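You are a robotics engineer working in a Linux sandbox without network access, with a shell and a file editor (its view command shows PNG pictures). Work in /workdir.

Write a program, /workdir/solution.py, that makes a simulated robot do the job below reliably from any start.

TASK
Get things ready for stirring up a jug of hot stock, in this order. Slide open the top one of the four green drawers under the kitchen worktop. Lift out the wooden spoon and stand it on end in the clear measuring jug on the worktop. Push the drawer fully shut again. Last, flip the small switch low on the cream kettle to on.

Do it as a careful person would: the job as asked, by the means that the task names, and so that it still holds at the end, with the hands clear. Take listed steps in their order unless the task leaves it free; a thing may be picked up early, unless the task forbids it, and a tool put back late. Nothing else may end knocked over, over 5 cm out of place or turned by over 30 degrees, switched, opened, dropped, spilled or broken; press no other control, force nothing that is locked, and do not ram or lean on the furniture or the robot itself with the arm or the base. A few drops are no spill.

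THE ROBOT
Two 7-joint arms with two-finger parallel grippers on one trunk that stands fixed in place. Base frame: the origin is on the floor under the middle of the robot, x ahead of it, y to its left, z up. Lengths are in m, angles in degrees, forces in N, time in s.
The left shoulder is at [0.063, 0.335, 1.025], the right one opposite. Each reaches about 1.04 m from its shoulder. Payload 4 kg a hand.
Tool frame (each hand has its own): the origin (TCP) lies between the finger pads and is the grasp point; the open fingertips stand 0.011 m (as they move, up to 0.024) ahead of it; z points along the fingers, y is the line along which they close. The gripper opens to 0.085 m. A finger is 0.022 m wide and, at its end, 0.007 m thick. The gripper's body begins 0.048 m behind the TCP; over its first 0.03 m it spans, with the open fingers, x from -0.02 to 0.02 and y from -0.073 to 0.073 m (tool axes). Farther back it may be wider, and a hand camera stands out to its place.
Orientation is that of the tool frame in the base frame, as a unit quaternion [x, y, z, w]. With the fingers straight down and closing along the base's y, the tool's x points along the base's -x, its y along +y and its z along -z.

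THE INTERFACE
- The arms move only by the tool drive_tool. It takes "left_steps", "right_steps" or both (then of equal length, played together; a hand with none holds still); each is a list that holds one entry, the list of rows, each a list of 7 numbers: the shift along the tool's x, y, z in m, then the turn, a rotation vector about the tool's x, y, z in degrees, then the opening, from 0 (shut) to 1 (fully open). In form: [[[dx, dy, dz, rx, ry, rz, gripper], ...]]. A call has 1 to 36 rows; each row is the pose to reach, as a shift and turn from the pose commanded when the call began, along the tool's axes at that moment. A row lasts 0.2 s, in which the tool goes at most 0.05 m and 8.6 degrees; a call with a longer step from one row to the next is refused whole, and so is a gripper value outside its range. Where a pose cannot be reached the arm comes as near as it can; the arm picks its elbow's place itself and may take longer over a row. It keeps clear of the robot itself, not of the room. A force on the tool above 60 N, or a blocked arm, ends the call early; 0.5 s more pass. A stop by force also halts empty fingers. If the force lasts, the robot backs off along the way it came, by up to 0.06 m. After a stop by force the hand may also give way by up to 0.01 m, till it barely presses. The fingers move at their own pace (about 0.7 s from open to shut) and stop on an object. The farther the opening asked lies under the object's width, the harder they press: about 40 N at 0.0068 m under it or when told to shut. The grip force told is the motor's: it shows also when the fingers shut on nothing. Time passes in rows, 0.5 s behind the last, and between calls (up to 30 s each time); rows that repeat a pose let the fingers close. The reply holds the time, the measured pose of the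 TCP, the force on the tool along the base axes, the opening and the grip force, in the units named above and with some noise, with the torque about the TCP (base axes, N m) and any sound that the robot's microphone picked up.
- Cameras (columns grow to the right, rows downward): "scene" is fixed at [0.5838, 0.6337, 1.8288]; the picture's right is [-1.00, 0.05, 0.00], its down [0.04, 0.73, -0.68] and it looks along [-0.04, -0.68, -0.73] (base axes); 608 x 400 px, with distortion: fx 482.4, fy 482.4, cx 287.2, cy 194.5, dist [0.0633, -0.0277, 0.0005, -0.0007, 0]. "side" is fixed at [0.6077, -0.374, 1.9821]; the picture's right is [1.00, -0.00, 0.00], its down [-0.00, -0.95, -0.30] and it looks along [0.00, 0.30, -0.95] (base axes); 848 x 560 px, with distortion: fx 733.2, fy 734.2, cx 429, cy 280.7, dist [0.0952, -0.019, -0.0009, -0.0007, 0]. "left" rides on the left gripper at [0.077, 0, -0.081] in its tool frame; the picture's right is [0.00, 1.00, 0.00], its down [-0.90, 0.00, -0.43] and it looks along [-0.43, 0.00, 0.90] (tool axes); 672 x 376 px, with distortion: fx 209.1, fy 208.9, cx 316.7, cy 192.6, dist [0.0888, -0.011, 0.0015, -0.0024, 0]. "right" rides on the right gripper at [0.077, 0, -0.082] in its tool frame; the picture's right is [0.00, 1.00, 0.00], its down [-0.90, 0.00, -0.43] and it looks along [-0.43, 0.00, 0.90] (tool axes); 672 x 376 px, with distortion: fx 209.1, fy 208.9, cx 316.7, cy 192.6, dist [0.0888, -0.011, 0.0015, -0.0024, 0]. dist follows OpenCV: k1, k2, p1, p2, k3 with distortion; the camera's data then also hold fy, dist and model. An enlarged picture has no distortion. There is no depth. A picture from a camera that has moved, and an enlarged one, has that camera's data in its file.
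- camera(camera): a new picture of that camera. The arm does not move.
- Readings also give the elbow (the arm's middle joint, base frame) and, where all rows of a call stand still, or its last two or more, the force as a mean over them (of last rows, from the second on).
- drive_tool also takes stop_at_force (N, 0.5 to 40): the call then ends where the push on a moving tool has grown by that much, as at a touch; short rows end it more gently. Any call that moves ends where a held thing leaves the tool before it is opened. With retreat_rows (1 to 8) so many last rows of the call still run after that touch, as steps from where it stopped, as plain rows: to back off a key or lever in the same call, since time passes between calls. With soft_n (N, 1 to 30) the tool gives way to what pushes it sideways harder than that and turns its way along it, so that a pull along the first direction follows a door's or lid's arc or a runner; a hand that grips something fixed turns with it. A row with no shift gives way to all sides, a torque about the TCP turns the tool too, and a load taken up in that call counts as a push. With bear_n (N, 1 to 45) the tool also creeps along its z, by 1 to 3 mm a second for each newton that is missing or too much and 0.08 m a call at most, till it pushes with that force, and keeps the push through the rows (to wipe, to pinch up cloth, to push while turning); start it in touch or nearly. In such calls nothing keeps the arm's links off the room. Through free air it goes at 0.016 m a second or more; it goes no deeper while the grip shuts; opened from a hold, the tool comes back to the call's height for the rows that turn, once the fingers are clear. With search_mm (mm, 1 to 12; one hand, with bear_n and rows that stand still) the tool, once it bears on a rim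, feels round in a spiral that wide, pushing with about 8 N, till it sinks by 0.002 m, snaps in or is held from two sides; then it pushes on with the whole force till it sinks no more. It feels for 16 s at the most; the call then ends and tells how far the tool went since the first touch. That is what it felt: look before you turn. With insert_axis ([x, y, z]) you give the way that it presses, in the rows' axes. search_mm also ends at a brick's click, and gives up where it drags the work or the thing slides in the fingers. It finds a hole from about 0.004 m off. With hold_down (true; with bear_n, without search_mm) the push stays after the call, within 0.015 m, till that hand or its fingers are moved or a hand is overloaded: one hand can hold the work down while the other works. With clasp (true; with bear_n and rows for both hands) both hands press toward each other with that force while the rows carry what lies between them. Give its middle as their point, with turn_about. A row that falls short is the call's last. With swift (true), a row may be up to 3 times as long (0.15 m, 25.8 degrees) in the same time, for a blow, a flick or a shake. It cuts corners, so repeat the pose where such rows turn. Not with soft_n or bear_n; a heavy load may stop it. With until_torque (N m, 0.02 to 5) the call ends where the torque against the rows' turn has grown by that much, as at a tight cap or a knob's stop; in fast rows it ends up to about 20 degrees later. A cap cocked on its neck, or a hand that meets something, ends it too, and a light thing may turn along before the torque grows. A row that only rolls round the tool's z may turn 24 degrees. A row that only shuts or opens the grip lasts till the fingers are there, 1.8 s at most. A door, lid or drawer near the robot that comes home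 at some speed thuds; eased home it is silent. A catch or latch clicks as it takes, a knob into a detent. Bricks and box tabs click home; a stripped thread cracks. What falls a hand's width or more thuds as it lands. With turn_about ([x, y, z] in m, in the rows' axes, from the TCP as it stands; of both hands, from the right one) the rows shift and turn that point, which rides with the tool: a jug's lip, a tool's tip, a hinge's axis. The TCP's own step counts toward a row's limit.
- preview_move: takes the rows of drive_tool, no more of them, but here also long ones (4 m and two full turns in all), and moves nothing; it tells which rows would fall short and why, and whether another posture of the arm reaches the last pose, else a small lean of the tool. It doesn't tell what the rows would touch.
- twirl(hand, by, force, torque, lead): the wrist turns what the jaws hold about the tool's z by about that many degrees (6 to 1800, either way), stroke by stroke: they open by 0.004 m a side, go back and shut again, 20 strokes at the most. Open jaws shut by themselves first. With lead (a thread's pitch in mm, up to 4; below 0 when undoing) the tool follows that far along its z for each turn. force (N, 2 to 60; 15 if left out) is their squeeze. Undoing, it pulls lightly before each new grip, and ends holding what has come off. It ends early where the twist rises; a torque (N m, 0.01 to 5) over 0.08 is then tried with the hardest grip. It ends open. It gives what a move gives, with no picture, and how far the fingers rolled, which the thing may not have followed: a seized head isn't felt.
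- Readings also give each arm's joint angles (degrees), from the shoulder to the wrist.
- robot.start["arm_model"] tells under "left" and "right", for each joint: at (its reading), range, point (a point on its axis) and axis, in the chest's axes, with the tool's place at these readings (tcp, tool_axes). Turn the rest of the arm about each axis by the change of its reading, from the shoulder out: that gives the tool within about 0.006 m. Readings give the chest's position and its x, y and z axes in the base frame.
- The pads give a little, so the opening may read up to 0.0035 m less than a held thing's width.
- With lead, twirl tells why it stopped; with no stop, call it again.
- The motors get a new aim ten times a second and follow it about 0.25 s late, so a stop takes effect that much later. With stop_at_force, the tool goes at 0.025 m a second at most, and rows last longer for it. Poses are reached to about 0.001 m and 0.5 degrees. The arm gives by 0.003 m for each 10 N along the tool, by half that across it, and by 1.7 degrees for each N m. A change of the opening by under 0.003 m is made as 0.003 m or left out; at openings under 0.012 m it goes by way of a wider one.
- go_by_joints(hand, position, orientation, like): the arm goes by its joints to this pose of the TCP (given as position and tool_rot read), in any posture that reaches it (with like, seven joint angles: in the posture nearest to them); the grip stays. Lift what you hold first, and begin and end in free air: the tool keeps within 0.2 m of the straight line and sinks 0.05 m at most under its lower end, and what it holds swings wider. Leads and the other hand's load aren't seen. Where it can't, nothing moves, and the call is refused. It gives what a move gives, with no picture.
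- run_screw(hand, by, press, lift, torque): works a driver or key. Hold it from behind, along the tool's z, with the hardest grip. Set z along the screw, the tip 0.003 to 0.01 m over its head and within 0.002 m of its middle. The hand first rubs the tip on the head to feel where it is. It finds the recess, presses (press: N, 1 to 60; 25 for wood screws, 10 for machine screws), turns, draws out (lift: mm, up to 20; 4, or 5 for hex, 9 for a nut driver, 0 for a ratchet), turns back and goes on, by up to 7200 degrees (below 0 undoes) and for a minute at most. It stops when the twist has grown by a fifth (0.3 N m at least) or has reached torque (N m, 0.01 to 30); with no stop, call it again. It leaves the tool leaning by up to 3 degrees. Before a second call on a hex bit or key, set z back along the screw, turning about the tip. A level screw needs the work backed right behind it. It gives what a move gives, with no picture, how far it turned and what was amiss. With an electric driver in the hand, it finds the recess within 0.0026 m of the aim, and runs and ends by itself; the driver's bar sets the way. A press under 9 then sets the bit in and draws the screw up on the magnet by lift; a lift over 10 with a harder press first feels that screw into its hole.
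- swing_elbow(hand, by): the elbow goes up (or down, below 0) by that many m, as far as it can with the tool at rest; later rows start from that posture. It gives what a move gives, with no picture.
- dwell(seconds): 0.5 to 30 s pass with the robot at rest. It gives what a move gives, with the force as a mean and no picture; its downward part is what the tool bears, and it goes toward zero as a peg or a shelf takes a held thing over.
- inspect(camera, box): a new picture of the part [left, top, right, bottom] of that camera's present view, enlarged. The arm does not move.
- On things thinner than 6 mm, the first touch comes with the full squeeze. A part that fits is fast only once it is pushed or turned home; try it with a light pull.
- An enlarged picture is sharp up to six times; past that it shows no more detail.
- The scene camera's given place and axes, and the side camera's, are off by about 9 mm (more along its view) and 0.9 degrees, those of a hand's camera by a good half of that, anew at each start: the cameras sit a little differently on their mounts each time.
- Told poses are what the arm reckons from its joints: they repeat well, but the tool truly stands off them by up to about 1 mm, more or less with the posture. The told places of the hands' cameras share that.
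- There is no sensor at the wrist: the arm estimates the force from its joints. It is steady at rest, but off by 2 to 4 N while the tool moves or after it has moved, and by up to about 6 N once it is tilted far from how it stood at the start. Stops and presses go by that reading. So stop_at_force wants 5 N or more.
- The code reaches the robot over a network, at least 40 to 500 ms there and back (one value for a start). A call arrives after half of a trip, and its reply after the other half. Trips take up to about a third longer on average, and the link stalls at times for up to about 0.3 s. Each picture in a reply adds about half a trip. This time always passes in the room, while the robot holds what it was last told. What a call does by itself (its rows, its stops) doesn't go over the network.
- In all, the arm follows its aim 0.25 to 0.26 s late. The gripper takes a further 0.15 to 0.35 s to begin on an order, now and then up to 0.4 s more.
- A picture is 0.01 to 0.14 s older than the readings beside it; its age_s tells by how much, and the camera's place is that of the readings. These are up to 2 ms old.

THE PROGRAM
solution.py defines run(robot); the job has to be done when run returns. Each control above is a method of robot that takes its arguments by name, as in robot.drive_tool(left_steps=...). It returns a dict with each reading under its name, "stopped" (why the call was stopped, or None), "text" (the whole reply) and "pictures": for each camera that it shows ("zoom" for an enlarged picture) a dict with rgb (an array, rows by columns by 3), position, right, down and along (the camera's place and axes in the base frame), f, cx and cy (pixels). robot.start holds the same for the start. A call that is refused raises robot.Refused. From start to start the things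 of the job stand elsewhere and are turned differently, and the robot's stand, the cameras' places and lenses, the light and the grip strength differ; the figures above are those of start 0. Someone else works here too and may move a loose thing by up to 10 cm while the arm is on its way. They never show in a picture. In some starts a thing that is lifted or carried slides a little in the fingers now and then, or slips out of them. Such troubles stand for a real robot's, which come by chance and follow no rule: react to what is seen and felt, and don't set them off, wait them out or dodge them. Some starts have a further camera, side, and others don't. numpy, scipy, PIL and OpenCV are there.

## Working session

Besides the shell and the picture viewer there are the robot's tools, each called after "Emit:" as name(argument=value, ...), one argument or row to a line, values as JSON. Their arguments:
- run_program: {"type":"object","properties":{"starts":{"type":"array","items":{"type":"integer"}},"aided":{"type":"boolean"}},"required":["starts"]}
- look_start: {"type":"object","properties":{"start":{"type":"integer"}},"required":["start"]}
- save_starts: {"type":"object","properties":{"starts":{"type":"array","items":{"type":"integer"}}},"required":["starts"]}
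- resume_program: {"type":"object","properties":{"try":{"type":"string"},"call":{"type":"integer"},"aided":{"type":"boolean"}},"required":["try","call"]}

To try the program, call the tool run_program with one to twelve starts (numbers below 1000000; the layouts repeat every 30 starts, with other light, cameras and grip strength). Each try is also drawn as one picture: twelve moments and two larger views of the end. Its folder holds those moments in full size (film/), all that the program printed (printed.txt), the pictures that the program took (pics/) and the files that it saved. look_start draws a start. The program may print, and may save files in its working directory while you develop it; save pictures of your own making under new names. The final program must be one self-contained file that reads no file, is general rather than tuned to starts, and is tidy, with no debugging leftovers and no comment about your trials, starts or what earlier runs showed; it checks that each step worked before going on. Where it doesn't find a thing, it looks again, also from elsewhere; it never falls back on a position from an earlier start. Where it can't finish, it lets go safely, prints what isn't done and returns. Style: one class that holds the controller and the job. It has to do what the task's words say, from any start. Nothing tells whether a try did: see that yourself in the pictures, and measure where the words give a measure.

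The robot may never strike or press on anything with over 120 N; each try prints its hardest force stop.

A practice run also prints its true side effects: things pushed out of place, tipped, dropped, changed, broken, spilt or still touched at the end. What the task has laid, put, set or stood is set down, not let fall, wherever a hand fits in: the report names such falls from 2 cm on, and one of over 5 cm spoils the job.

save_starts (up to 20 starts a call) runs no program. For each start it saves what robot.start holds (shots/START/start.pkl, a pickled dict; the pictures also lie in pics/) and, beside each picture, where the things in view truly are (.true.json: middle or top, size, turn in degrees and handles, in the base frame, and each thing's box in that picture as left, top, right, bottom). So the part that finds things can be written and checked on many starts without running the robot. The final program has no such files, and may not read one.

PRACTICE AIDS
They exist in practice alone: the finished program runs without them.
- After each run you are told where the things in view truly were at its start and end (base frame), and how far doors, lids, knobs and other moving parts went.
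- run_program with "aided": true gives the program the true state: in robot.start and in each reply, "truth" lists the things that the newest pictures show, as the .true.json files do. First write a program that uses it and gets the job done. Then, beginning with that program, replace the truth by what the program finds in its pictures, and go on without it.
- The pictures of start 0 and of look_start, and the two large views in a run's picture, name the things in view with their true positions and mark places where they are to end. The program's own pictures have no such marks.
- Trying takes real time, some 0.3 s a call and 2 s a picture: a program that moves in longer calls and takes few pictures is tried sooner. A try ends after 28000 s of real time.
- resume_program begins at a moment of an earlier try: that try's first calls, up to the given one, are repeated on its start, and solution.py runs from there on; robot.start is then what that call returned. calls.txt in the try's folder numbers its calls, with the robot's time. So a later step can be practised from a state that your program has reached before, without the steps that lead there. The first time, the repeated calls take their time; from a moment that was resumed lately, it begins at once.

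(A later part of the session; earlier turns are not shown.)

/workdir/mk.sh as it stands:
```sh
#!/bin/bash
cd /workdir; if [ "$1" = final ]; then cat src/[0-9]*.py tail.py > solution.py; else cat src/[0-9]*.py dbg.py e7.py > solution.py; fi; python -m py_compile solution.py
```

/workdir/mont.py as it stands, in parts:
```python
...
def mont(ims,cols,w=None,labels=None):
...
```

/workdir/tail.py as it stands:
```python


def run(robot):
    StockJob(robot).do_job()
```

```bash
cd /workdir && sed -n 268,322p src/3job.py; ls runs/027_start215/pics | head -80; cat mont.py
```

```text
        options = []
        for place, tilt, flip, pull in product((0.17, 0.14, 0.11), (20, 30, 40, 50), (1, -1),
                                               (0.13, 0.09, 0.06, 0.035)):
            way = -pull * behind
            if behind[0] < 0.7 or -way[0] > room or self.wall_gap(self.spoon_balls(end + way, along)) < 0.015:
                continue
            axes = self.tool_frame(self.turn(np.cross(behind, Z), tilt) @ -Z, flip * along)
            tip = (end + place * along + (0.02 + 0.012 * np.tan(np.radians(tilt))) * behind
                   + (0.011 * abs(axes[2, 0]) - self.SPOON_RADIUS) * Z)
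            pose = tip - self.FINGERTIP * axes[:, 2], axes
            drawn = pose[0] + way - 0.012 * behind, axes
            poses = [self.backed(pose, 0.06), pose, drawn, self.backed(drawn, 0.055)]
            cost = 15 * (0.3 - place - pull) + tilt / 40 + 2 * self.misses(pose)
            pinch = SimpleNamespace(pose=pose, width=0.04, held=0, place=place)
            options += [self.option(hand, poses, cost, pinch=pinch) for hand in HANDS]
        return options

    def dragging_options(self, spoon):
        """Ways to pinch the spoon and draw it toward the open middle of the drawer, crosswise."""
        middle = np.array([(self.DRAWER_INSIDE - self.drawer + self.WORKTOP_EDGE) / 2, 0, spoon[0][2]])

        def misplacement(end, along):
            ends = np.array([end, end + self.SPOON_LENGTH * along]) - middle
            return np.abs(ends[:, 0]).max() + 0.5 * abs(ends[:, 1].mean())

        pinches = self.pinches(spoon, (0.016, 0.024, 0.04, 0.08, 0.12, 0.16, 0.2, 0.263),
                               (0, 15, 30, 40, 45, -15, -30, -40), (0, 8, -8), (0, 20, -20, 33, -33, 44, -44))
        for pinch in pinches:
            pinch.cost += abs(pinch.tilt) / 40 + 40 * max(0, 0.04 - pinch.place)
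            pinch.cost += 1 + pinch.cost if pinch.held > 0.02 else 0
        options = []
        drags = ((1, 1), (1, 0.6), (0.6, 0.6), (1, 0.3), (0.6, 0.3), (1, 0), (0.6, 0), (0.35, 0))
        for pinch, crosswise, (draw, share) in product(
                sorted(pinches, key=lambda pinch: pinch.cost)[:40], (Y, -Y), drags):
            (end, along), (place, axes) = pinch.spoon, pinch.pose
            point = end + pinch.place * along
            angle = share * np.degrees(np.arctan2(np.cross(along, crosswise)[2], along @ crosswise))
            line = self.turn(Z, angle) @ along
            way = middle + (pinch.place - self.SPOON_LENGTH / 2) * line - point
            way = np.array([draw * (middle[0] - point[0]), min(draw, 0.2 + share) * way[1], 0])
            gain = misplacement(end, along) - misplacement(point + way - pinch.place * line, line)
            if along @ crosswise < -0.4 or gain < 0.02:
                continue
            poses, gaps = [], []
            for gone, turned, lift in ((0, 0, 5), (0.4, 0, 5), (0.7, 0.5, 5), (1, 1, 5), (1, 1, 1), (1, 1, 55)):
                swing, pivot = self.turn(Z, angle * turned), point + gone * way + 0.001 * lift * Z
                poses.append((pivot + swing @ (place - point), swing @ axes))
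                gaps.append(self.wall_gap(self.spoon_balls(pivot + swing @ (end - point), swing @ along)))
            if min(gaps[1:]) > 0.004:
                poses = [self.backed(pinch.pose, 0.06), pinch.pose, *poses]
                options += [self.option(hand, poses, pinch.cost - 15 * gain, pinch=pinch) for hand in HANDS]
        return options

    def find_spoon(self):
        """Look into the drawer from above, then in under the worktop, and last on top of it."""
000_left.json
000_left.png
000_right.json
000_right.png
000_scene.json
000_scene.png
000_side.json
000_side.png
001_zoom.json
001_zoom.png
002_zoom.json
002_zoom.png
003_zoom.json
003_zoom.png
004_zoom.json
004_zoom.png
012_zoom.json
012_zoom.png
017_zoom.json
017_zoom.png
020_zoom.json
020_zoom.png
024_zoom.json
024_zoom.png
033_zoom.json
033_zoom.png
036_zoom.json
036_zoom.png
038_zoom.json
038_zoom.png
042_zoom.json
042_zoom.png
046_zoom.json
046_zoom.png
064_zoom.json
064_zoom.png
068_zoom.json
068_zoom.png
090_zoom.json
090_zoom.png
093_zoom.json
093_zoom.png
099_zoom.json
099_zoom.png
110_zoom.json
110_zoom.png
114_zoom.json
114_zoom.png
118_zoom.json
118_zoom.png
129_zoom.json
129_zoom.png
132_zoom.json
132_zoom.png
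138_zoom.json
138_zoom.png
149_zoom.json
149_zoom.png
153_zoom.json
153_zoom.png
import cv2,numpy as np
def mont(ims,cols,w=None,labels=None):
    out=[]
    for i,im in enumerate(ims):
        if w: im=cv2.resize(im,(w,int(im.shape[0]*w/im.shape[1])),interpolation=cv2.INTER_AREA if w<im.shape[1] else cv2.INTER_CUBIC)
        im=im.copy()
        if labels is not None: cv2.putText(im,str(labels[i]),(4,16),0,0.55,(0,255,255),2)
        out.append(im)
    H=max(i.shape[0] for i in out);W=max(i.shape[1] for i in out)
    rows=(len(out)+cols-1)//cols
    M=np.zeros((rows*H,cols*W,3),np.uint8)
    for k,im in enumerate(out):
        r,c=divmod(k,cols);M[r*H:r*H+im.shape[0],c*W:c*W+im.shape[1]]=im
    return M
```

```bash
cd /workdir && cat src/1plan.py
```

```text
    # ---------------------------------------------------------- kinematics

    def chain(self, hand, postures):
        """Tool poses, joint places and joint axes for a stack of postures."""
        arm = self.arms[hand]
        angles = np.radians(postures - arm.at)
        axes = np.broadcast_to(self.heading.T, (len(postures), 3, 3))
        place = np.broadcast_to(self.from_base(arm.points[0]), (len(postures), 3))
        places, lines = [], []
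        for j, reach in enumerate(np.diff(np.vstack([arm.points, arm.tcp]), axis=0)):
            places.append(place)
            lines.append(axes @ arm.axes[j])
            angle, skew = angles[:, j, None, None], arm.skews[j]
            axes = axes @ (np.eye(3) + np.sin(angle) * skew + (1 - np.cos(angle)) * (skew @ skew))
            place = place + axes @ reach
        return place, axes @ arm.tool, np.stack(places, 1), np.stack(lines, 1)

    def solve(self, hand, postures, goals, rounds):
        """Bring postures to their goal poses by least joint motion, as the arm does."""
        for remaining in range(rounds, -1, -1):
            tcp, axes, places, lines = self.chain(hand, postures)
            swing = np.cross(axes, goals[1], axis=1).sum(2) / 2
            facing = (axes * goals[1]).sum((1, 2)) > 1
            swing[~facing] /= np.linalg.norm(swing[~facing], axis=1, keepdims=True) + 1e-9
            error = np.hstack([goals[0] - tcp, swing])
            if not remaining:
                return postures, np.abs(error * [1, 1, 1, 0.2, 0.2, 0.2]).max(1) < 0.002
            jacobian = np.concatenate([np.cross(lines, tcp[:, None] - places), lines], 2)
            damping = 1e-4 + 0.03 * (error ** 2).sum(1)[:, None, None]
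            system = jacobian.transpose(0, 2, 1) @ jacobian + damping * np.eye(6)
            step = np.degrees(jacobian @ np.linalg.solve(system, error[..., None]))[..., 0]
            postures = np.clip(postures + step, *self.arms[hand].limits)

    # ----------------------------------------------------------- clearance

    def hand_balls(self, width, tips=True):
        half = width / 2
        finger = [[0, 0.052 + 0.2 * half, -0.072, 0.013], [0, 0.034 + 0.6 * half, -0.047, 0.013],
                  [0, half + 0.016, -0.026, 0.014]]
        if tips:
            finger += [[0, half + 0.005, -0.004, 0.012], [0, half + 0.003, 0.013, 0.011]]
        return np.vstack([self.PALM, finger, np.array(finger) * [1, -1, 1, 1]])

    def arm_balls(self, places):
        first, second, share, radius = self.LINKS.T
        start, end = places[:, first.astype(int)], places[:, second.astype(int)]
        centres = start + (end - start) * share[:, None]
        return np.dstack([centres, np.broadcast_to(radius, centres.shape[:2])])

    @staticmethod
    def placed(balls, tcp, axes):
        centres = tcp[:, None] + balls[:, :3] @ axes.transpose(0, 2, 1)
        return np.dstack([centres, np.broadcast_to(balls[:, 3], centres.shape[:2])])

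    def robot_balls(self, hand, loaded=True, posture=None):
        """One arm, its hand and its load, as they stand now unless a posture is given."""
        tcp, axes, places, _ = self.chain(hand, self.joints(hand)[None] if posture is None else posture)
        carried = np.vstack([self.hand_balls(self.width(hand)), self.loads[hand][:None if loaded else 0]])
        return np.vstack([self.arm_balls(places)[0], self.placed(carried, tcp, axes)[0]])

    def swept_balls(self, hand, poses):
        """The room that an arm will need to go through poses."""
        posture, balls = self.joints(hand)[None], []
        for start, end in zip(poses, poses[1:]):
            steps = self.steps_between(start, end, 0.07, 20)
            for share in np.arange(1, steps + 1) / steps:
                place, axes = self.between(start, end, share)
                posture, _ = self.solve(hand, posture, (place[None], axes[None]), 5)
                balls.append(self.robot_balls(hand, False, posture))
        return np.vstack(balls)

    def drawer_boxes(self, opened):
        boxes = np.array([
            [[-0.007, -0.1, 0.79], [0.03, 0.1, 0.802]],      # handle
            [[0.03, -0.272, 0.725], [0.048, 0.272, 0.866]],  # front
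            [[0.048, -0.25, 0.72], [0.064, 0.25, 0.83]],
            [[0.048, -0.25, 0.72], [0.55, -0.232, 0.83]],    # sides
            [[0.048, 0.232, 0.72], [0.55, 0.25, 0.83]],
            [[0.048, -0.25, 0.72], [0.55, 0.25, self.DRAWER_FLOOR]],
        ])
        return boxes - opened * X

    def room_distance(self, points, opened, ignore=()):
        """Distance from points to the furniture and the things on it."""
        distance = self.box_distance(points, np.vstack([self.ROOM, self.drawer_boxes(opened)]))
        for name, cones in self.things.items():
            if name not in ignore:
                distance = np.minimum(distance, self.cone_distance(points, cones))
        return distance - self.doubt

    def clearance(self, hand, postures, carried, opened, ignore=()):
        """How far each posture stays outside the safety margins, in metres."""
        tcp, axes, places, _ = self.chain(hand, postures)
        arm, tool = self.arm_balls(places), self.placed(carried, tcp, axes)
        balls = np.concatenate([arm[:, 3:], tool], 1)
        points, radii = balls[..., :3], balls[..., 3]
        margins = np.r_[np.full(arm.shape[1] - 3, 0.015), np.full(len(carried), 0.004)]
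        gaps = np.minimum(self.room_distance(points, opened, ignore) - margins,
                          self.box_distance(self.to_base(points), self.TRUNK) - 0.02)
        if self.other(hand) not in ignore:
            other = np.vstack([self.robot_balls(self.other(hand)), self.reserved])
            gaps = np.minimum(gaps, self.ball_distance(points, other) - 0.03)
        far = np.concatenate([arm[:, -1:], tool], 1)
        own = self.ball_distance(far[..., :3], arm[:, :7]) - far[..., 3] - 0.015
        return np.minimum((gaps - radii).min(1), own.min(1))

    # ------------------------------------------------------------ planning

    @staticmethod
    def option(hand, poses, cost=0.0, **details):
        return SimpleNamespace(hand=hand, poses=poses, cost=cost, **details)

    def rank(self, options, width, opened=None, touching=None, ignore=(), load=None, seeds=14):
        """Find postures in which the options' tool paths are clear; best first.

        opened gives the drawer's place at each pose of the path. From the pose
        numbered touching on, the fingertips and the load may meet things.
        """
        ranked = []
        for hand in HANDS:
            mine = [option for option in options if option.hand == hand]
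            if not mine:
                continue
            count = len(mine[0].poses)
            drawer = np.broadcast_to(self.drawer if opened is None else opened, count)
            free = np.vstack([self.hand_balls(width), self.loads[hand] if load is None else load])
            shapes = [free if touching is None or k < touching else self.hand_balls(width, False)
                      for k in range(count)]
            path = [(np.array([o.poses[k][0] for o in mine]), np.array([o.poses[k][1] for o in mine]))
                    for k in range(count)]
            usable = np.ones(len(mine), bool)
            shoulder = self.from_base(self.arms[hand].points[1])
            for pose, shape, place in zip(path, shapes, drawer):
                balls = self.placed(shape, *pose)
                usable &= (self.room_distance(balls[..., :3], place, ignore) - shape[:, 3]).min(1) > 0.004
                reach = np.linalg.norm(pose[0] - 0.31 * pose[1][:, :, 2] - shoulder, axis=1)
                usable &= (0.24 < reach) & (reach < 0.732)
            owner = np.repeat(np.flatnonzero(usable), seeds)
            if not len(owner):
                continue
            low, high = self.arms[hand].limits
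            postures = self.random.uniform(low * 0.8, high * 0.8, (len(owner), 7))
            postures[:, 3] = 80
            postures[::seeds] = self.joints(hand)
            postures[1::seeds] = self.joints(hand) + self.random.normal(0, 25, (usable.sum(), 7))
            first, gap, slack = None, np.full(len(owner), np.inf), np.full(len(owner), np.inf)
            for k in range(count):
                before = max(k - 1, 0)
                steps = self.steps_between(path[before], path[k], 0.03, 10)
                for share in np.arange(1, steps + 1) / steps:
                    goal = self.between(path[before], path[k], share)
                    moved, reached = self.solve(hand, postures, (goal[0][owner], goal[1][owner]),
                                                3 if k else 18)
                    if k:
                        reached &= np.abs(moved - postures).max(1) < 30
                    else:
                        first = moved
                    bent = np.minimum(moved[:, 3] - 8, np.minimum(moved - low, high - moved).min(1))
                    slack = np.minimum(slack, bent)
                    alive = reached & (slack > 4)
                    if alive.any():
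                        place = drawer[before] + (drawer[k] - drawer[before]) * share
                        gap[alive] = np.minimum(gap[alive], self.clearance(
                            hand, moved[alive], shapes[k], place, ignore))
                    alive &= gap > 0
                    owner, postures, first, gap, slack = (
                        values[alive] for values in (owner, moved, first, gap, slack))
                    if not len(owner):
                        break
                if not len(owner):
                    break
            travel = np.abs(first - self.joints(hand)) @ [1, 1, 1, 1, 0.6, 0.6, 0.4]
            costs = travel / 150 - np.minimum(gap, 0.03) * 60 - np.minimum(slack, 20) / 10
            ranked += [SimpleNamespace(**vars(mine[index]), posture=posture, total=cost + mine[index].cost)
                       for index, posture, cost in zip(owner, first, costs)]
        return sorted(ranked, key=lambda choice: choice.total)

    def route(self, hand, goal):
        """Postures that lead from the present one to the goal through free air."""
        carried = np.vstack([self.hand_balls(self.width(hand)), self.loads[hand]])
        ends = np.array([self.joints(hand), goal])
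        tight = np.minimum(self.clearance(hand, ends, carried, self.drawer), 0.012) - 0.001
        low, high = self.arms[hand].limits

        def passable(sources, targets):
            """What share of each straight way is free; a tight end may be left as the gap widens."""
            steps = np.ceil(np.abs(targets - sources).max(1) / 2 + 0.01)
            free, alive = np.zeros(len(targets)), np.arange(len(targets))
            while len(alive):
                shares = np.minimum((free[alive, None] + np.arange(1, 7)) / steps[alive, None], 1)
                postures = (sources[alive, None] + (targets - sources)[alive, None] * shares[..., None]).reshape(-1, 7)
                away = np.abs(postures[:, None] - ends).max(2)
                needed = np.minimum((tight + np.maximum(away - 4, 0) * 0.0006).min(1), 0.012)
                good = (self.clearance(hand, postures, carried, self.drawer) > needed).reshape(shares.shape)
                free[alive] += good.cumprod(1).sum(1)
                alive = alive[good.all(1) & (free[alive] < steps[alive])]
            return np.minimum(free / steps, 1)

        trees = [[[posture]] for posture in ends]
        for _ in range(14):
            tips = [np.array([branch[-1] for branch in tree]) for tree in trees]
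            nearest = np.linalg.norm(tips[0][:, None] - tips[1], axis=2).argmin(1)
            pairs = np.column_stack([np.arange(len(nearest)), nearest])
            pairs = np.vstack([pairs[-60:], [[0, k] for k in range(len(tips[1]))][-60:]])
            linked = pairs[passable(tips[0][pairs[:, 0]], tips[1][pairs[:, 1]]) == 1]
            if len(linked):
                way = min((np.array(trees[0][a] + trees[1][b][::-1]) for a, b in linked),
                          key=lambda way: np.linalg.norm(np.diff(way, axis=0), axis=1).sum())
                taken = [0]
                while taken[-1] < len(way) - 1:
                    ahead = way[taken[-1] + 1:]
                    free = passable(np.tile(way[taken[-1]], (len(ahead), 1)), ahead) == 1
                    taken.append(taken[-1] + 1 + max([0, *np.flatnonzero(free)]))
                return list(way[taken[1:]])
            for tree, tip in zip(trees, tips):
                aims = ends[0] + (ends[1] - ends[0]) * self.random.uniform(0, 1, (100, 1))
                aims += self.random.normal(0, 1, aims.shape) * self.random.uniform(15, 70, (100, 1))
                aims = np.clip(aims, low + 12, high - 12)
                parents = np.linalg.norm(aims[:, None] - tip, axis=2).argmin(1)
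                parents[::3] = self.random.integers(len(tip), size=len(parents[::3]))
                strides = (aims - tip[parents]) * 0.8 * passable(tip[parents], aims)[:, None]
                tree += [[*tree[parent], tip[parent] + stride] for parent, stride in zip(parents, strides)
                         if np.abs(stride).max() > 4]
        return None

    # -------------------------------------------------------------- motion

    def drive(self, hand, poses, step=0.035, **conditions):
        """Move the tool straight through poses; tell why it stopped early, if it did."""
        trail = [self.pose(hand)]
        for pose in poses:
            last = trail[-1]
            steps = self.steps_between(last, pose, step, 6.5)
            trail += [self.between(last, pose, k / steps) for k in range(1, steps + 1)]
        for begin in range(0, len(trail) - 1, 36):
            place, axes = trail[begin]
            rows = [[*((p - place) @ axes).tolist(),
                     *Rotation.from_matrix(axes.T @ a).as_rotvec(degrees=True).tolist(), self.grips[hand]]
                    for p, a in trail[begin + 1:begin + 37]]
            stopped = self.call("drive_tool", **{hand + "_steps": [rows]}, **conditions)["stopped"]
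            if stopped:
                return stopped
        return None

    def shift(self, hand, offset, **conditions):
        place, axes = self.pose(hand)
        return self.drive(hand, [(place + offset, axes)], **conditions)

    def press_to(self, hand, pose, force, step):
        """Drive to a pose, making up for what the arm gives, with no more than that added force."""
        resting = self.force(hand)
        for _ in range(3):
            left = force - np.linalg.norm(self.force(hand) - resting)
            if (left < 5 or np.linalg.norm(self.pose(hand)[0] - pose[0]) < 0.003
                    or self.drive(hand, [pose], step=step, stop_at_force=float(left))):
                return

    def set_grip(self, hand, width):
        if abs(width / self.FULL_OPENING - self.grips[hand]) > 0.01:
            self.grips[hand] = float(width / self.FULL_OPENING)
            self.call("drive_tool", **{hand + "_steps": [[[0, 0, 0, 0, 0, 0, self.grips[hand]]] * 2]})

    def hop(self, hand, posture, pose=None, halve=True):
        """Go by the joints to a posture, in two halves where the arm finds no way in one."""
        place, axes = pose or [part[0] for part in self.chain(hand, posture[None])[:2]]
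        try:
            self.call("go_by_joints", hand=hand, position=self.to_base(place).tolist(),
                      orientation=Rotation.from_matrix(self.heading @ axes).as_quat().tolist(),
                      like=posture.tolist())
        except self.robot.Refused:
            return (halve and self.hop(hand, (self.joints(hand) + posture) / 2, None, False)
                    and self.hop(hand, posture, pose, False))
        return not self.readings["stopped"] and np.abs(self.joints(hand) - posture).max() < 15

    def travel(self, choice):
        """Take the arm to the first pose of a ranked choice, in its posture."""
        hand = choice.hand
        way = self.route(hand, choice.posture)
        if way is None:
            return False
        for end in way:
            start = self.joints(hand)
            hops = int((np.abs(end - start) / [40, 40, 50, 40, 70, 50, 100]).max()) + 1
            for k in range(1, hops + 1):
                last = end is way[-1] and k == hops
                if not self.hop(hand, start + (end - start) * k / hops, choice.poses[0] if last else None):
                    return False
        return np.linalg.norm(self.pose(hand)[0] - choice.poses[0][0]) < 0.008

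    def travel_to_best(self, options, width, **conditions):
        """Go to the start of the best of one hand's options, and return it."""
        for seeds in (14, 40):
            tried = []
            for choice in self.rank(options, width, seeds=seeds, **conditions):
                if any(np.abs(choice.posture - posture).max() < 25 for posture in tried):
                    continue
                if not len(self.loads[choice.hand]):
                    self.set_grip(choice.hand, width)
                self.parked.discard(choice.hand)
                if self.travel(choice):
                    return choice
                tried.append(choice.posture)
                if len(tried) == 4:
                    break
        return None

    def park(self, hand):
        """Fold an empty arm away from the drawer and the jug."""
        if hand in self.parked or len(self.loads[hand]):
            return
        shoulder = self.from_base(self.arms[hand].points[1])
        work = np.array([[0, -0.3], [0, 0.2], [-0.3, 0], self.from_base([0.3, 0, 0])[:2]])
        options = []
        for azimuth, height, roll in product(range(0, 360, 20), (1.15, 1.3), (0, 90, 180, 270)):
            place = shoulder * [1, 1, 0] + 0.33 * self.direction(azimuth) + height * Z
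            nearness = 0.62 - min(0.62, np.linalg.norm(work - place[:2], axis=1).min())
            axes = self.tool_frame(-Z, self.direction(azimuth + roll))
            options.append(self.option(hand, [(place, axes)], 12 * nearness))
        if self.travel_to_best(options, self.width(hand)):
            self.parked.add(hand)

    def take_up(self, options, width, ignore=(), **conditions):
        """Pick the hand with the best option, clear the other away and go there."""
        best = {}
        for choice in self.rank(options, width, ignore=(*ignore, *HANDS), **conditions):
            best.setdefault(choice.hand, choice.total + (choice.hand in self.parked))
        for hand in sorted(HANDS, key=lambda hand: best.get(hand, np.inf)):
            mine = [option for option in options if option.hand == hand]
            if mine and (hand in best or self.rank(mine, width, ignore=(*ignore, *HANDS), seeds=40,
                                                   **conditions)):
                self.park(self.other(hand))
                choice = self.travel_to_best(mine, width, ignore=ignore, **conditions)
                if choice:
                    return choice
        return None
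```

```bash
cd /workdir && python -c "
import cv2
from mont import mont
n=['090','093','099','110','114','118','129','132','138','149','153']
ims=[cv2.imread(f'runs/027_start215/pics/{k}_zoom.png') for k in n]
cv2.imwrite('/tmp/m.png',mont(ims,4,380,n))
"; cat runs/027_start215/pics/153_zoom.json; cat src/0head.py | sed -n 1,140p
```

```text
{"position": [0.3406, -0.0201, 0.988], "right": [-0.2151, 0.7852, 0.5806], "down": [0.6404, -0.3354, 0.691], "along": [0.7373, 0.5204, -0.4308], "f": 329.6, "cx": 333.6, "cy": 258.5, "age_s": 0.032}"""Fetch the wooden spoon from the top drawer, stand it in the measuring jug,
shut the drawer and switch the kettle on.

The job is laid out in a kitchen frame that is found in the pictures: its origin
lies on the floor under the top drawer's handle, X points into the cabinets, Y
along them to the left and Z up. Lengths are in metres, angles in degrees.
"""
from contextlib import suppress
from itertools import combinations, product
from types import SimpleNamespace

import cv2
import numpy as np
from scipy import ndimage
from scipy.optimize import least_squares
from scipy.spatial.transform import Rotation

X, Y, Z = np.eye(3)
HANDS = ("left", "right")


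class StockJob:
    """The controller of the two arms, the picture reading and the job."""

    # The furniture and the things of the job.
    WORKTOP = 0.91
    WORKTOP_EDGE = 0.0
    BAR_HEIGHT = 0.796
    LOWER_BARS = (0.652, 0.509, 0.407)
    DRAWER_INSIDE = 0.064
    DRAWER_SIDE = 0.235
    DRAWER_FLOOR = 0.759
    DRAWER_TRAVEL = 0.46
    JUG_HEIGHT = 0.145
    JUG_RIM = 0.06
    JUG_FOOT = 0.049
    JUG_FLOOR = 0.005
    SPOON_LENGTH = 0.3
    SPOON_RADIUS = 0.006
    CELL = 0.002

    # Keep-out boxes (low corner, high corner) in the kitchen frame.
    ROOM = np.array([
        [[0.0, -3.0, 0.87], [0.7, 1.2, 0.91]],       # worktop
        [[0.03, -3.0, 0.0], [0.7, 1.2, 0.922]],      # cabinets and flat things on top
        [[-0.06, -3.0, 0.0], [0.1, 1.2, 0.66]],      # lower handles and doors
        [[-0.06, 0.31, 0.0], [0.1, 1.2, 0.86]],      # appliance to the left
        [[-0.02, -3.0, 0.0], [0.1, -0.31, 0.86]],    # appliance to the right
        [[0.11, 0.04, 0.9], [0.7, 0.42, 1.11]],      # things left of the kettle
        [[0.03, 0.24, 0.9], [0.2, 0.42, 1.01]],
        [[-0.01, 0.41, 0.9], [0.7, 1.2, 1.19]],
        [[0.13, 0.44, 0.9], [0.7, 0.7, 1.29]],
        [[0.04, -3.0, 0.9], [0.7, -0.63, 1.02]],     # things right of the jug
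        [[0.3, -3.0, 0.9], [0.7, -0.5, 1.2]],
        [[0.58, -3.0, 0.0], [0.9, 1.2, 2.5]],        # wall
        [[0.25, -0.9, 1.38], [0.7, 1.2, 2.5]],       # wall cupboards
        [[-2.5, -3.0, 0.0], [-1.15, 1.2, 1.05]],     # bench across the aisle
    ])
    # The robot's shelf, mast and head in its base frame.
    TRUNK = np.array([
        [[-0.10, -0.465, 0.69], [0.17, 0.465, 0.74]],
        [[-0.08, -0.03, 0.0], [-0.02, 0.03, 1.42]],
        [[-0.13, -0.10, 1.40], [0.04, 0.10, 1.62]],
    ])
    # The hand behind its fingers as balls (x, y, z, radius) in the tool frame.
    PALM = np.array([
        [0, 0.02, -0.075, 0.025], [0, -0.02, -0.075, 0.025], [0, 0, -0.122, 0.039],
        [0, 0, -0.15, 0.039], [0, 0, -0.18, 0.039], [0, 0, -0.215, 0.042], [0, 0, -0.26, 0.047],
        [0.083, 0, -0.1, 0.022], [-0.042, 0, -0.096, 0.018], [-0.042, 0, -0.112, 0.018],
        [0.06, 0.026, -0.155, 0.027], [0.06, -0.026, -0.155, 0.027],
    ])
    # The arm as balls: (from joint, to joint, share of the way, radius).
    LINKS = np.array(
        [[0, 1, -0.5, 0.05], [0, 1, 0.2, 0.055], [0, 1, 1.0, 0.075]]
        + [[1, 3, k / 6, 0.06] for k in range(1, 6)] + [[1, 3, 1.0, 0.07]]
        + [[3, 5, k / 5, 0.052] for k in range(1, 5)] + [[3, 5, 1.0, 0.06]])
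    FULL_OPENING = 0.085
    FINGERTIP = 0.0235
    CAMERA_PLACE = np.array([0.077, 0.0, -0.081])
    CAMERA_PITCH = 25.5

    def __init__(self, robot):
        self.robot = robot
        self.readings = dict(robot.start)
        self.random = np.random.default_rng(1)
        self.origin, self.heading = np.zeros(3), np.eye(3)
        self.grips = {hand: 1.0 for hand in HANDS}
        self.loads = {hand: np.zeros((0, 4)) for hand in HANDS}
        self.parked = set()
        self.things = {}
        self.reserved = np.zeros((0, 4))
        self.doubt = 0.0
        self.mounts = {}
        self.drawer = 0.0
        self.jug = self.handle_azimuth = self.kettle = self.switch_azimuth = None
        self.held = self.lift = None
        self.missed = []
        self.stretched = False
        chest = np.array(robot.start["chest position"])
        self.arms = {}
        for hand in HANDS:
            model = robot.start["arm_model"][hand]
            axes = self.unit(model["axis"])
            self.arms[hand] = SimpleNamespace(
                at=np.array(model["at"]), limits=np.array(model["range"]).T, axes=axes,
                skews=np.array([np.cross(np.eye(3), axis) for axis in axes]),
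                points=np.array(model["point"]) + chest, tcp=np.array(model["tcp"]) + chest,
                tool=np.array(model["tool_axes"]).T)

    # ------------------------------------------------------------ geometry

    @staticmethod
    def unit(vector):
        vector = np.asarray(vector, float)
        return vector / np.linalg.norm(vector, axis=-1, keepdims=True)

    @staticmethod
    def turn(axis, degrees):
        return Rotation.from_rotvec(np.asarray(axis) * degrees, degrees=True).as_matrix()

    @staticmethod
    def direction(azimuth, elevation=0.0):
        a, e = np.radians([azimuth, elevation])
        return np.array([np.cos(a) * np.cos(e), np.sin(a) * np.cos(e), np.sin(e)])

    def tool_frame(self, fingers, closing):
        """The tool's axes for fingers that point and close along these lines."""
        z = self.unit(fingers)
        x = self.unit(np.cross(closing, z))
        return np.column_stack([x, np.cross(z, x), z])

    def viewing_pose(self, eye, target, roll):
        """The tool pose that shows the target from eye, well above the fingers."""
        along = self.unit(target - eye)
        side = self.turn(along, roll) @ self.unit(np.cross(Z + 0.01 * X, along))
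        axes = self.tool_frame(along, side) @ self.turn(Y, self.CAMERA_PITCH / 2)
        return eye - axes @ self.CAMERA_PLACE, axes

    @staticmethod
    def between(start, end, share):
```

View /tmp/m.png

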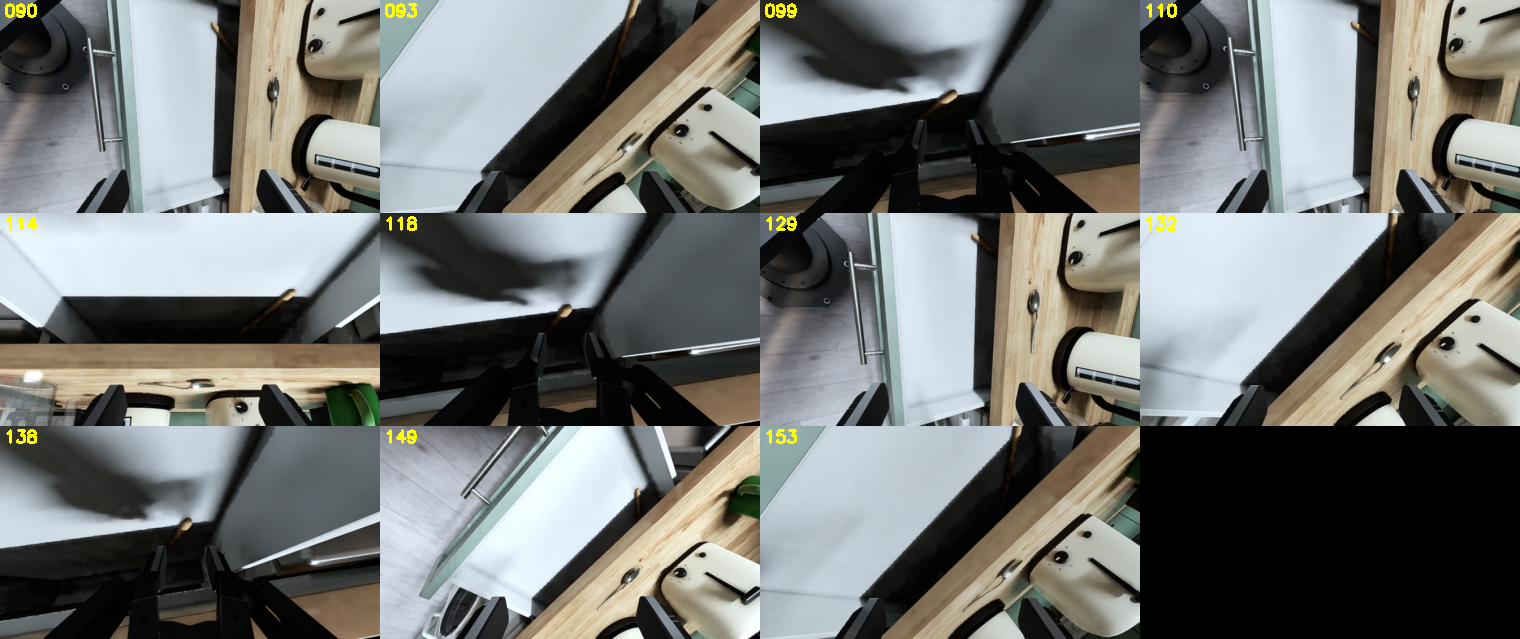

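```bash
cd /workdir && cat dbg.py e7.py lg.sh; ./mk.sh; cp solution.py /tmp/dev_solution.py
```

```text
import pickle, time
class Dev(StockJob):
    """debug wrapper"""
    def __init__(self, robot):
        super().__init__(robot); self.truth={}; self.n=0; self.note(robot.start)
    def log(self,*a):
        with open('log.txt','a') as f: print(*a,file=f)
    def note(self,rep):
        for t in rep.get('truth') or []: self.truth[t['name']]=t
    def true_frame(self):
        d=self.truth['top new unit drawer']; x=-self.unit(d['axis'])
        return (np.array(d['handles'][0])+x*d['now'])*[1,1,0],np.column_stack([x,np.cross(Z,x),Z])
    def call(self,control,**a):
        try: rep=super().call(control,**a)
        except self.robot.Refused as e:
            self.log('  REFUSED',control,str(e)[:200]); raise
        self.note(rep); self.n+=1
        h=a.get('hand') or ('left' if 'left_steps' in a else 'right' if 'right_steps' in a else None)
        if h and control!='preview_move':
            extra={k:v for k,v in a.items() if k in('stop_at_force','soft_n','bear_n')}
            snd=[l for l in rep['text'].split('\n') if not l.startswith(('t:','left','right','chest'))]
            dq=np.abs(self.joints(h)-a['like']).max().round() if 'like' in a else ''
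            self.log(f"  #{self.n} t={rep['t']} {control[:5]} {h[0]} p={np.round(self.pose(h)[0],3)} F={np.round(self.force(h),1)} w={self.width(h)} q={np.round(self.joints(h)).astype(int).tolist()} {dq} {extra or ''} {rep['stopped'] or ''} {snd or ''}")
        for name,pic in (rep.get('pictures') or {}).items():
            ok,jpg=cv2.imencode('.png',pic['rgb'])
            pickle.dump({'pic':{k:v for k,v in pic.items() if k!='rgb'},'png':jpg,'camera':a.get('camera'),'box':a.get('box'),'truth':rep.get('truth'),'origin':self.origin,'heading':self.heading,'drawer':self.drawer,'stage':getattr(self,'stage',''),
                'read':{k:v for k,v in self.readings.items() if k not in('text','truth','arm_model','pictures')}},open(f'p{self.n:03d}.pkl','wb'))
        return rep
    def tspoon(j):
        t=j.truth['wooden spoon']; c=j.from_base(t['centre']); h=j.from_base(t['handles'][0]); a=j.unit(c-h)
        return c,a,t
    def say(j,*a): j.log('>>',*a)
import functools
def _wrap(name,show):
    f=getattr(StockJob,name)
    def g(j,*a,**k):
        old=getattr(j,'stage','')
        if show is None: j.stage=name; j.say(name)
        r=f(j,*a,**k); j.stage=old
        if show: j.say(name,show(j,r,a))
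        return r
    setattr(Dev,name,g)
R=lambda v,n=3: np.round(np.array(v,float),n).tolist() if v is not None else None
def ferr(j):
    if 'top new unit drawer' not in j.truth: return ''
    O,Hd=j.true_frame(); return R([*((j.origin-O)@Hd*1000)[:2],np.degrees(np.arctan2(*(Hd.T@j.heading)[1::-1,0]))],1)
def tsp(j):
    if 'wooden spoon' not in j.truth: return ''
    c,a,t=j.tspoon(); return 'true',R(c-.15*a),R(a,2)
for n in 'survey open_drawer find_spoon close_on_spoon pick_up_spoon bring_over_jug watch_spoon lower_into_jug spoon_stands shut_drawer see_drawer look_at_worktop_again press_switch lamp_is_lit spoon_lies let_go lay_back'.split(): _wrap(n,None)
_wrap('rough_kitchen',lambda j,r,a:(round(r),ferr(j)))
_wrap('fit_bars',lambda j,r,a:(R(r,2),ferr(j)))
_wrap('match',lambda j,r,a:(a[1].__name__,len(a[0]),R(r[0]),R(r[1],2)))
_wrap('lying_spoon',lambda j,r,a:(R(r[0][0]),R(r[0][1],2),R(r[1:],2),tsp(j)))
_wrap('lamp_glow',lambda j,r,a:R(r,0))
_wrap('slide_drawer',lambda j,r,a:(r,R(j.drawer)))
_wrap('standing_spoon',lambda j,r,a:(R(r[0][0]),R(r[0][1],2),tsp(j)))
_m=Dev.maximise
def mx(j,*a,**k):
    r=_m(j,*a,**k)
    if j.stage=='see_drawer': j.say('bar',R(r[0],4),R(r[1],2))
    return r
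Dev.maximise=mx
_tb=Dev.travel_to_best
def tb(j,o,*a,**k):
    r=_tb(j,o,*a,**k)
    if r is None: j.say('NO WAY',j.stage,len(o))
    elif hasattr(r,'pinch'): j.say('pinch',r.hand,r.pinch.place,getattr(r.pinch,'tilt',''),R(r.pinch.width),R(r.pinch.pose[0]),len(r.poses))
    return r
Dev.travel_to_best=tb
def run(robot):
    j=Dev(robot); t0=time.process_time()
    try: j.do_job()
    finally:
        j.say('cpu',round(time.process_time()-t0),'t',j.readings['t']); pickle.dump(j.mounts,open('mounts.pkl','wb'))
#!/bin/bash
grep -v go_by runs/$1/log.txt | sed 's/q=\[[^]]*\]//; s/stopped in row//; s/ (\(left\|right\) hand): the force on the tool changed by as much as was asked[^[]*/ TOUCH /; s/drive //; s/stop_at_force/F/; s/  */ /g; s/\[.stopped[^,]*,\?/[/; s/, /,/g; s/\([^0-9]\)0\./\1./g' | cut -c1-${2:-150}
```

Emit:
run_program(
  starts=[215],
  aided=true,
)

```text
start 215: the program ran to its end; ended at 291 s after 124 calls; force stops 0; side effects: none; picture: runs/028_start215/film.png
truly, at the start (base frame, m): top new unit drawer middle [0.693, 0.332, 0.778], slid to 0.0 (shut 0.0, open 0.475); measuring jug middle [0.762, 0.012, 0.982], turned 135.0 degrees; kettle switch middle [0.798, 0.136, 0.948], turned to 0.0 degrees (shut 0.0, open 14.0); microwave power dial middle [0.214, 0.506, 1.104], turned to 180.0 degrees (shut 0.0, open 180.0); toaster cancel button middle [0.497, 0.37, 0.948], slid to -0.0 (shut 0.0, open 0.002); toaster browning dial middle [0.537, 0.325, 0.948], turned to 100.0 degrees (shut 0.0, open 250.0); mug middle [0.373, 0.444, 0.957], turned -105.0 degrees; microwave timer dial middle [0.214, 0.506, 1.007], turned to 0.0 degrees (shut 0.0, open 300.0); toaster lever middle [0.593, 0.424, 1.036], slid to -0.0 (shut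 0.0, open 0.076); teaspoon middle [0.585, 0.19, 0.917], turned 145.0 degrees
truly, at the end (base frame, m): top new unit drawer middle [0.503, 0.143, 0.778], slid to 0.2679 (shut 0.0, open 0.475); wooden spoon middle [0.527, 0.352, 0.767], turned 22.0 degrees; measuring jug middle [0.762, 0.012, 0.982], turned 135.0 degrees; kettle switch middle [0.798, 0.136, 0.948], turned to 0.0 degrees (shut 0.0, open 14.0); teaspoon middle [0.585, 0.19, 0.917], turned 145.0 degrees; toaster browning dial middle [0.537, 0.325, 0.948], turned to 100.0 degrees (shut 0.0, open 250.0); toaster cancel button middle [0.497, 0.37, 0.948], slid to -0.0 (shut 0.0, open 0.002); mug middle [0.373, 0.444, 0.957], turned -105.0 degrees; toaster lever middle [0.593, 0.424, 1.036], slid to -0.0 (shut 0.0, open 0.076); grout float middle [-0.071, -0.806, 0.855], turned 129.0 degrees; kettle base middle [0.788, 0.247, 0.921], turned -25.0 degrees; kettle middle [0.817, 0.233, 1.024], turned -25.0 degrees; toaster middle [0.615, 0.445, 1.005], turned -45.0 degrees; kettle lid middle [0.792, 0.246, 1.125], turned to -0.0 degrees (shut 0.0, open 82.0)
truly, parts that move: top new unit drawer slides from 0 (shut) to 475 (open) mm: 0 at the start, 0 to 269.9 on the way, 267.9 at the end; kettle switch turns from 0 (shut) to 14 (open) degrees: 0 at the start, 0 to 0 on the way, 0 at the end; microwave power dial turns from 0 (shut) to 180 (open) degrees: 180 at the start, 180 to 180 on the way, 180 at the end; toaster cancel button slides from 0 (shut) to 2 (open) mm: -0 at the start, -0 to -0 on the way, -0 at the end; toaster browning dial turns from 0 (shut) to 250 (open) degrees: 100 at the start, 100 to 100 on the way, 100 at the end; microwave timer dial turns from 0 (shut) to 300 (open) degrees: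 0 at the start, 0 to 0 on the way, 0 at the end; toaster lever slides from 0 (shut) to 76 (open) mm: -0 at the start, -0 to -0 on the way, -0 at the end; kettle lid turns from 0 (shut) to 82 (open) degrees: -0 at the start, -0 to -0 on the way, -0 at the end
Stopped, as the spoon is out of reach. Not done: stand the spoon in the jug, shut the drawer, switch the kettle on, fold the arms away.
```

```bash
cd /workdir && ./lg.sh 028_start215 220 | sed -n '/pick_up_spoon/,$p'; echo; for r in $(ls -d runs/*_start{35,65,95,5} 2>/dev/null); do echo $r; [ -f $r/log.txt ] && grep -E "pinch|left the tool" $r/log.txt | cut -c1-140; done
```

```text
>> pick_up_spoon
>> find_spoon
 #45 t=102.5 r p=[-.297 -.028 .805] F=[ .1 -2.8 .5] w=.0853 
>> lying_spoon ([.013,.182,.766],[.77,-.64,.0],[2.75,.69],('true',[.012,.185,.764],[.77,-.63,.02]))
>> lying_spoon ([.012,.182,.766],[.79,-.61,.0],[3.91,.56],('true',[.012,.185,.764],[.77,-.63,.02]))
 #56 t=134.4 l p=[-.449 .656 1.15 ] F=[ .4 2.3 -.8] w=.04 
 #67 t=169.3 l p=[-.263 .001 .797] F=[-.6 -1.9 -2.8] w=.04 {'F': 10} 
 #68 t=170.9 l p=[-.263 .001 .797] F=[-.9 -2.3 -2.8] w=.0116 
 #69 t=171.9 l p=[-.263 .001 .797] F=[-.8 .9 .1] w=.0116 
 #70 t=173.3 l p=[-.27 .001 .797] F=[7.5 4.7 1.3] w=.0116 {'F': 10} 
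 #71 t=175.3 l p=[-.269 .001 .797] F=[-.6 -1.3 -3. ] w=.04 
 #72 t=176.3 l p=[-.312 .015 .816] F=[-.1 -.7 -2.9] w=.04 
>> slide_drawer (np.True_,.27)
>> find_spoon
 #73 t=178.8 l p=[-.312 .015 .816] F=[-.1 -.7 -2.9] w=.0853 
>> lying_spoon ([.007,.18,.766],[.79,-.61,.0],[2.18,.49],('true',[.004,.183,.764],[.78,-.62,.02]))
>> lying_spoon ([.006,.18,.766],[.8,-.59,.0],[2.5,.33],('true',[.004,.183,.764],[.78,-.62,.02]))
>> lying_spoon ([.007,.18,.766],[.79,-.61,.0],[3.07,.41],('true',[.004,.183,.764],[.78,-.62,.02]))
 #83 t=206.2 l p=[-.134 .087 .966] F=[ .7 .8 -2.1] w=.0403 
>> pinch left .024 45 .059 [.018,.164,.786] 8
>> spoon_lies
>> lying_spoon ([.002,.182,.766],[.8,-.59,.0],[3.07,.37],('true',[.004,.183,.764],[.78,-.62,.02]))
>> close_on_spoon
 #86 t=212.4 l p=[-.025 .162 .828] F=[-.7 .8 -2.5] w=.0583 
 #87 t=216.2 l p=[.019 .164 .786] F=[-.9 -1.2 -1.7] w=.0583 {'F': 8} 
 #88 t=218.0 l p=[.019 .165 .792] F=[-2.5 2.5 12.3] w=.0125 
 #89 t=219.2 l p=[-.008 .146 .785] F=[-.4 -.2 -2.4] w=.0 5 (left hand): the held thing left the tool; the commanded pose is now the measured one [
 #90 t=220.8 l p=[-.007 .147 .786] F=[.2 .1 .8] w=.0583 
 #91 t=222.0 l p=[-.029 .145 .836] F=[-.6 -.6 -1.9] w=.0583 
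>> find_spoon
 #92 t=224.1 l p=[-.029 .145 .836] F=[-.6 -.4 -1.8] w=.0853 
>> lying_spoon ([.006,.184,.766],[.89,-.45,.0],[2.28,.56],('true',[.003,.187,.764],[.89,-.46,.02]))
>> lying_spoon ([.004,.183,.766],[.91,-.41,.0],[3.63,.55],('true',[.003,.187,.764],[.89,-.46,.02]))
 #98 t=238.3 l p=[-.14 -. .98] F=[-.1 .7 -1.9] w=.0403 
>> pinch left .024 45 .047 [.017,.172,.786] 8
>> spoon_lies
>> lying_spoon ([-.001,.184,.766],[.91,-.42,.0],[3.6,.56],('true',[.003,.187,.764],[.89,-.46,.02]))
>> close_on_spoon
 #102 t=243.4 l p=[-.025 .169 .828] F=[-1.4 -1.1 -.1] w=.0476 
 #103 t=247.4 l p=[.014 .17 .789] F=[-1.2 -3.7 -.6] w=.0476 {'F': 8} 16 TOUCH [ as far along as the tool got"]
 #104 t=249.4 l p=[.013 .171 .795] F=[-1.2 .2 -2. ] w=.0 1 (left hand): the held thing left the tool; the commanded pose is now the measured one [
 #105 t=251.4 l p=[.013 .17 .795] F=[-.6 .4 -2.4] w=.0467 
 #106 t=252.6 l p=[-.026 .168 .834] F=[-.6 . -2.5] w=.0467 
>> find_spoon
 #107 t=255.0 l p=[-.026 .168 .833] F=[-.5 .1 -2.4] w=.0853 
>> lying_spoon ([.01,.19,.766],[.89,-.45,.0],[2.42,.64],('true',[.005,.19,.764],[.92,-.39,.02]))
>> lying_spoon ([.007,.188,.766],[.93,-.37,.0],[3.53,.57],('true',[.005,.19,.764],[.92,-.39,.02]))
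 #113 t=271.8 l p=[-.14 . .98] F=[ .4 .3 -1.4] w=.04 
>> pinch left .024 45 .047 [.021,.177,.786] 8
>> spoon_lies
>> lying_spoon ([.003,.188,.766],[.93,-.37,.0],[3.29,.55],('true',[.005,.19,.764],[.92,-.39,.02]))
>> close_on_spoon
 #116 t=276.1 l p=[-.022 .172 .828] F=[-.6 -1.3 -1. ] w=.0467 
 #117 t=279.3 l p=[.007 .175 .799] F=[-1.6 -3.1 -2.3] w=.0467 {'F': 8} 13 TOUCH [ as far along as the tool got"]
 #118 t=280.5 l p=[-.025 .172 .846] F=[-1.1 -.1 .2] w=.0467 
>> find_spoon
 #119 t=282.8 l p=[-.025 .172 .845] F=[-.8 .1 . ] w=.0847 
>> lying_spoon ([.007,.19,.766],[.91,-.41,.0],[2.53,.67],('true',[.006,.19,.765],[.92,-.4,.02]))
>> lying_spoon ([.007,.189,.766],[.93,-.37,.0],[3.66,.59],('true',[.006,.19,.765],[.92,-.4,.02]))
>> let_go
>> cpu 54 t 291.0

runs/005_start5
runs/006_start5
runs/007_start5
runs/011_start5
runs/013_start35
runs/014_start35
runs/015_start35
>> pinch right 0.016 45 6.9 [0.011, 0.174, 0.786] 8
>> pinch right 0.024 45 5.3 [0.019, 0.177, 0.786] 8
>> pinch right 0.04 40 2.0 [-0.004, 0.14, 0.785] 8
>> pinch right 0.04 15 0.4 [-0.068, -0.011, 0.786] 8
>> pinch right 0.08 15 0.0 [-0.105, -0.07, 0.786] 5
runs/020_start65
runs/022_start95
>> pinch left 0.024 45 0.059 [0.016, 0.165, 0.786] 8
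>> pinch left 0.024 30 0.036 [-0.019, 0.14, 0.787] 8
>> pinch left 0.04 15 0.036 [-0.056, 0.01, 0.786] 8
>> pinch left 0.08 15 0.036 [-0.102, -0.074, 0.786] 5
```

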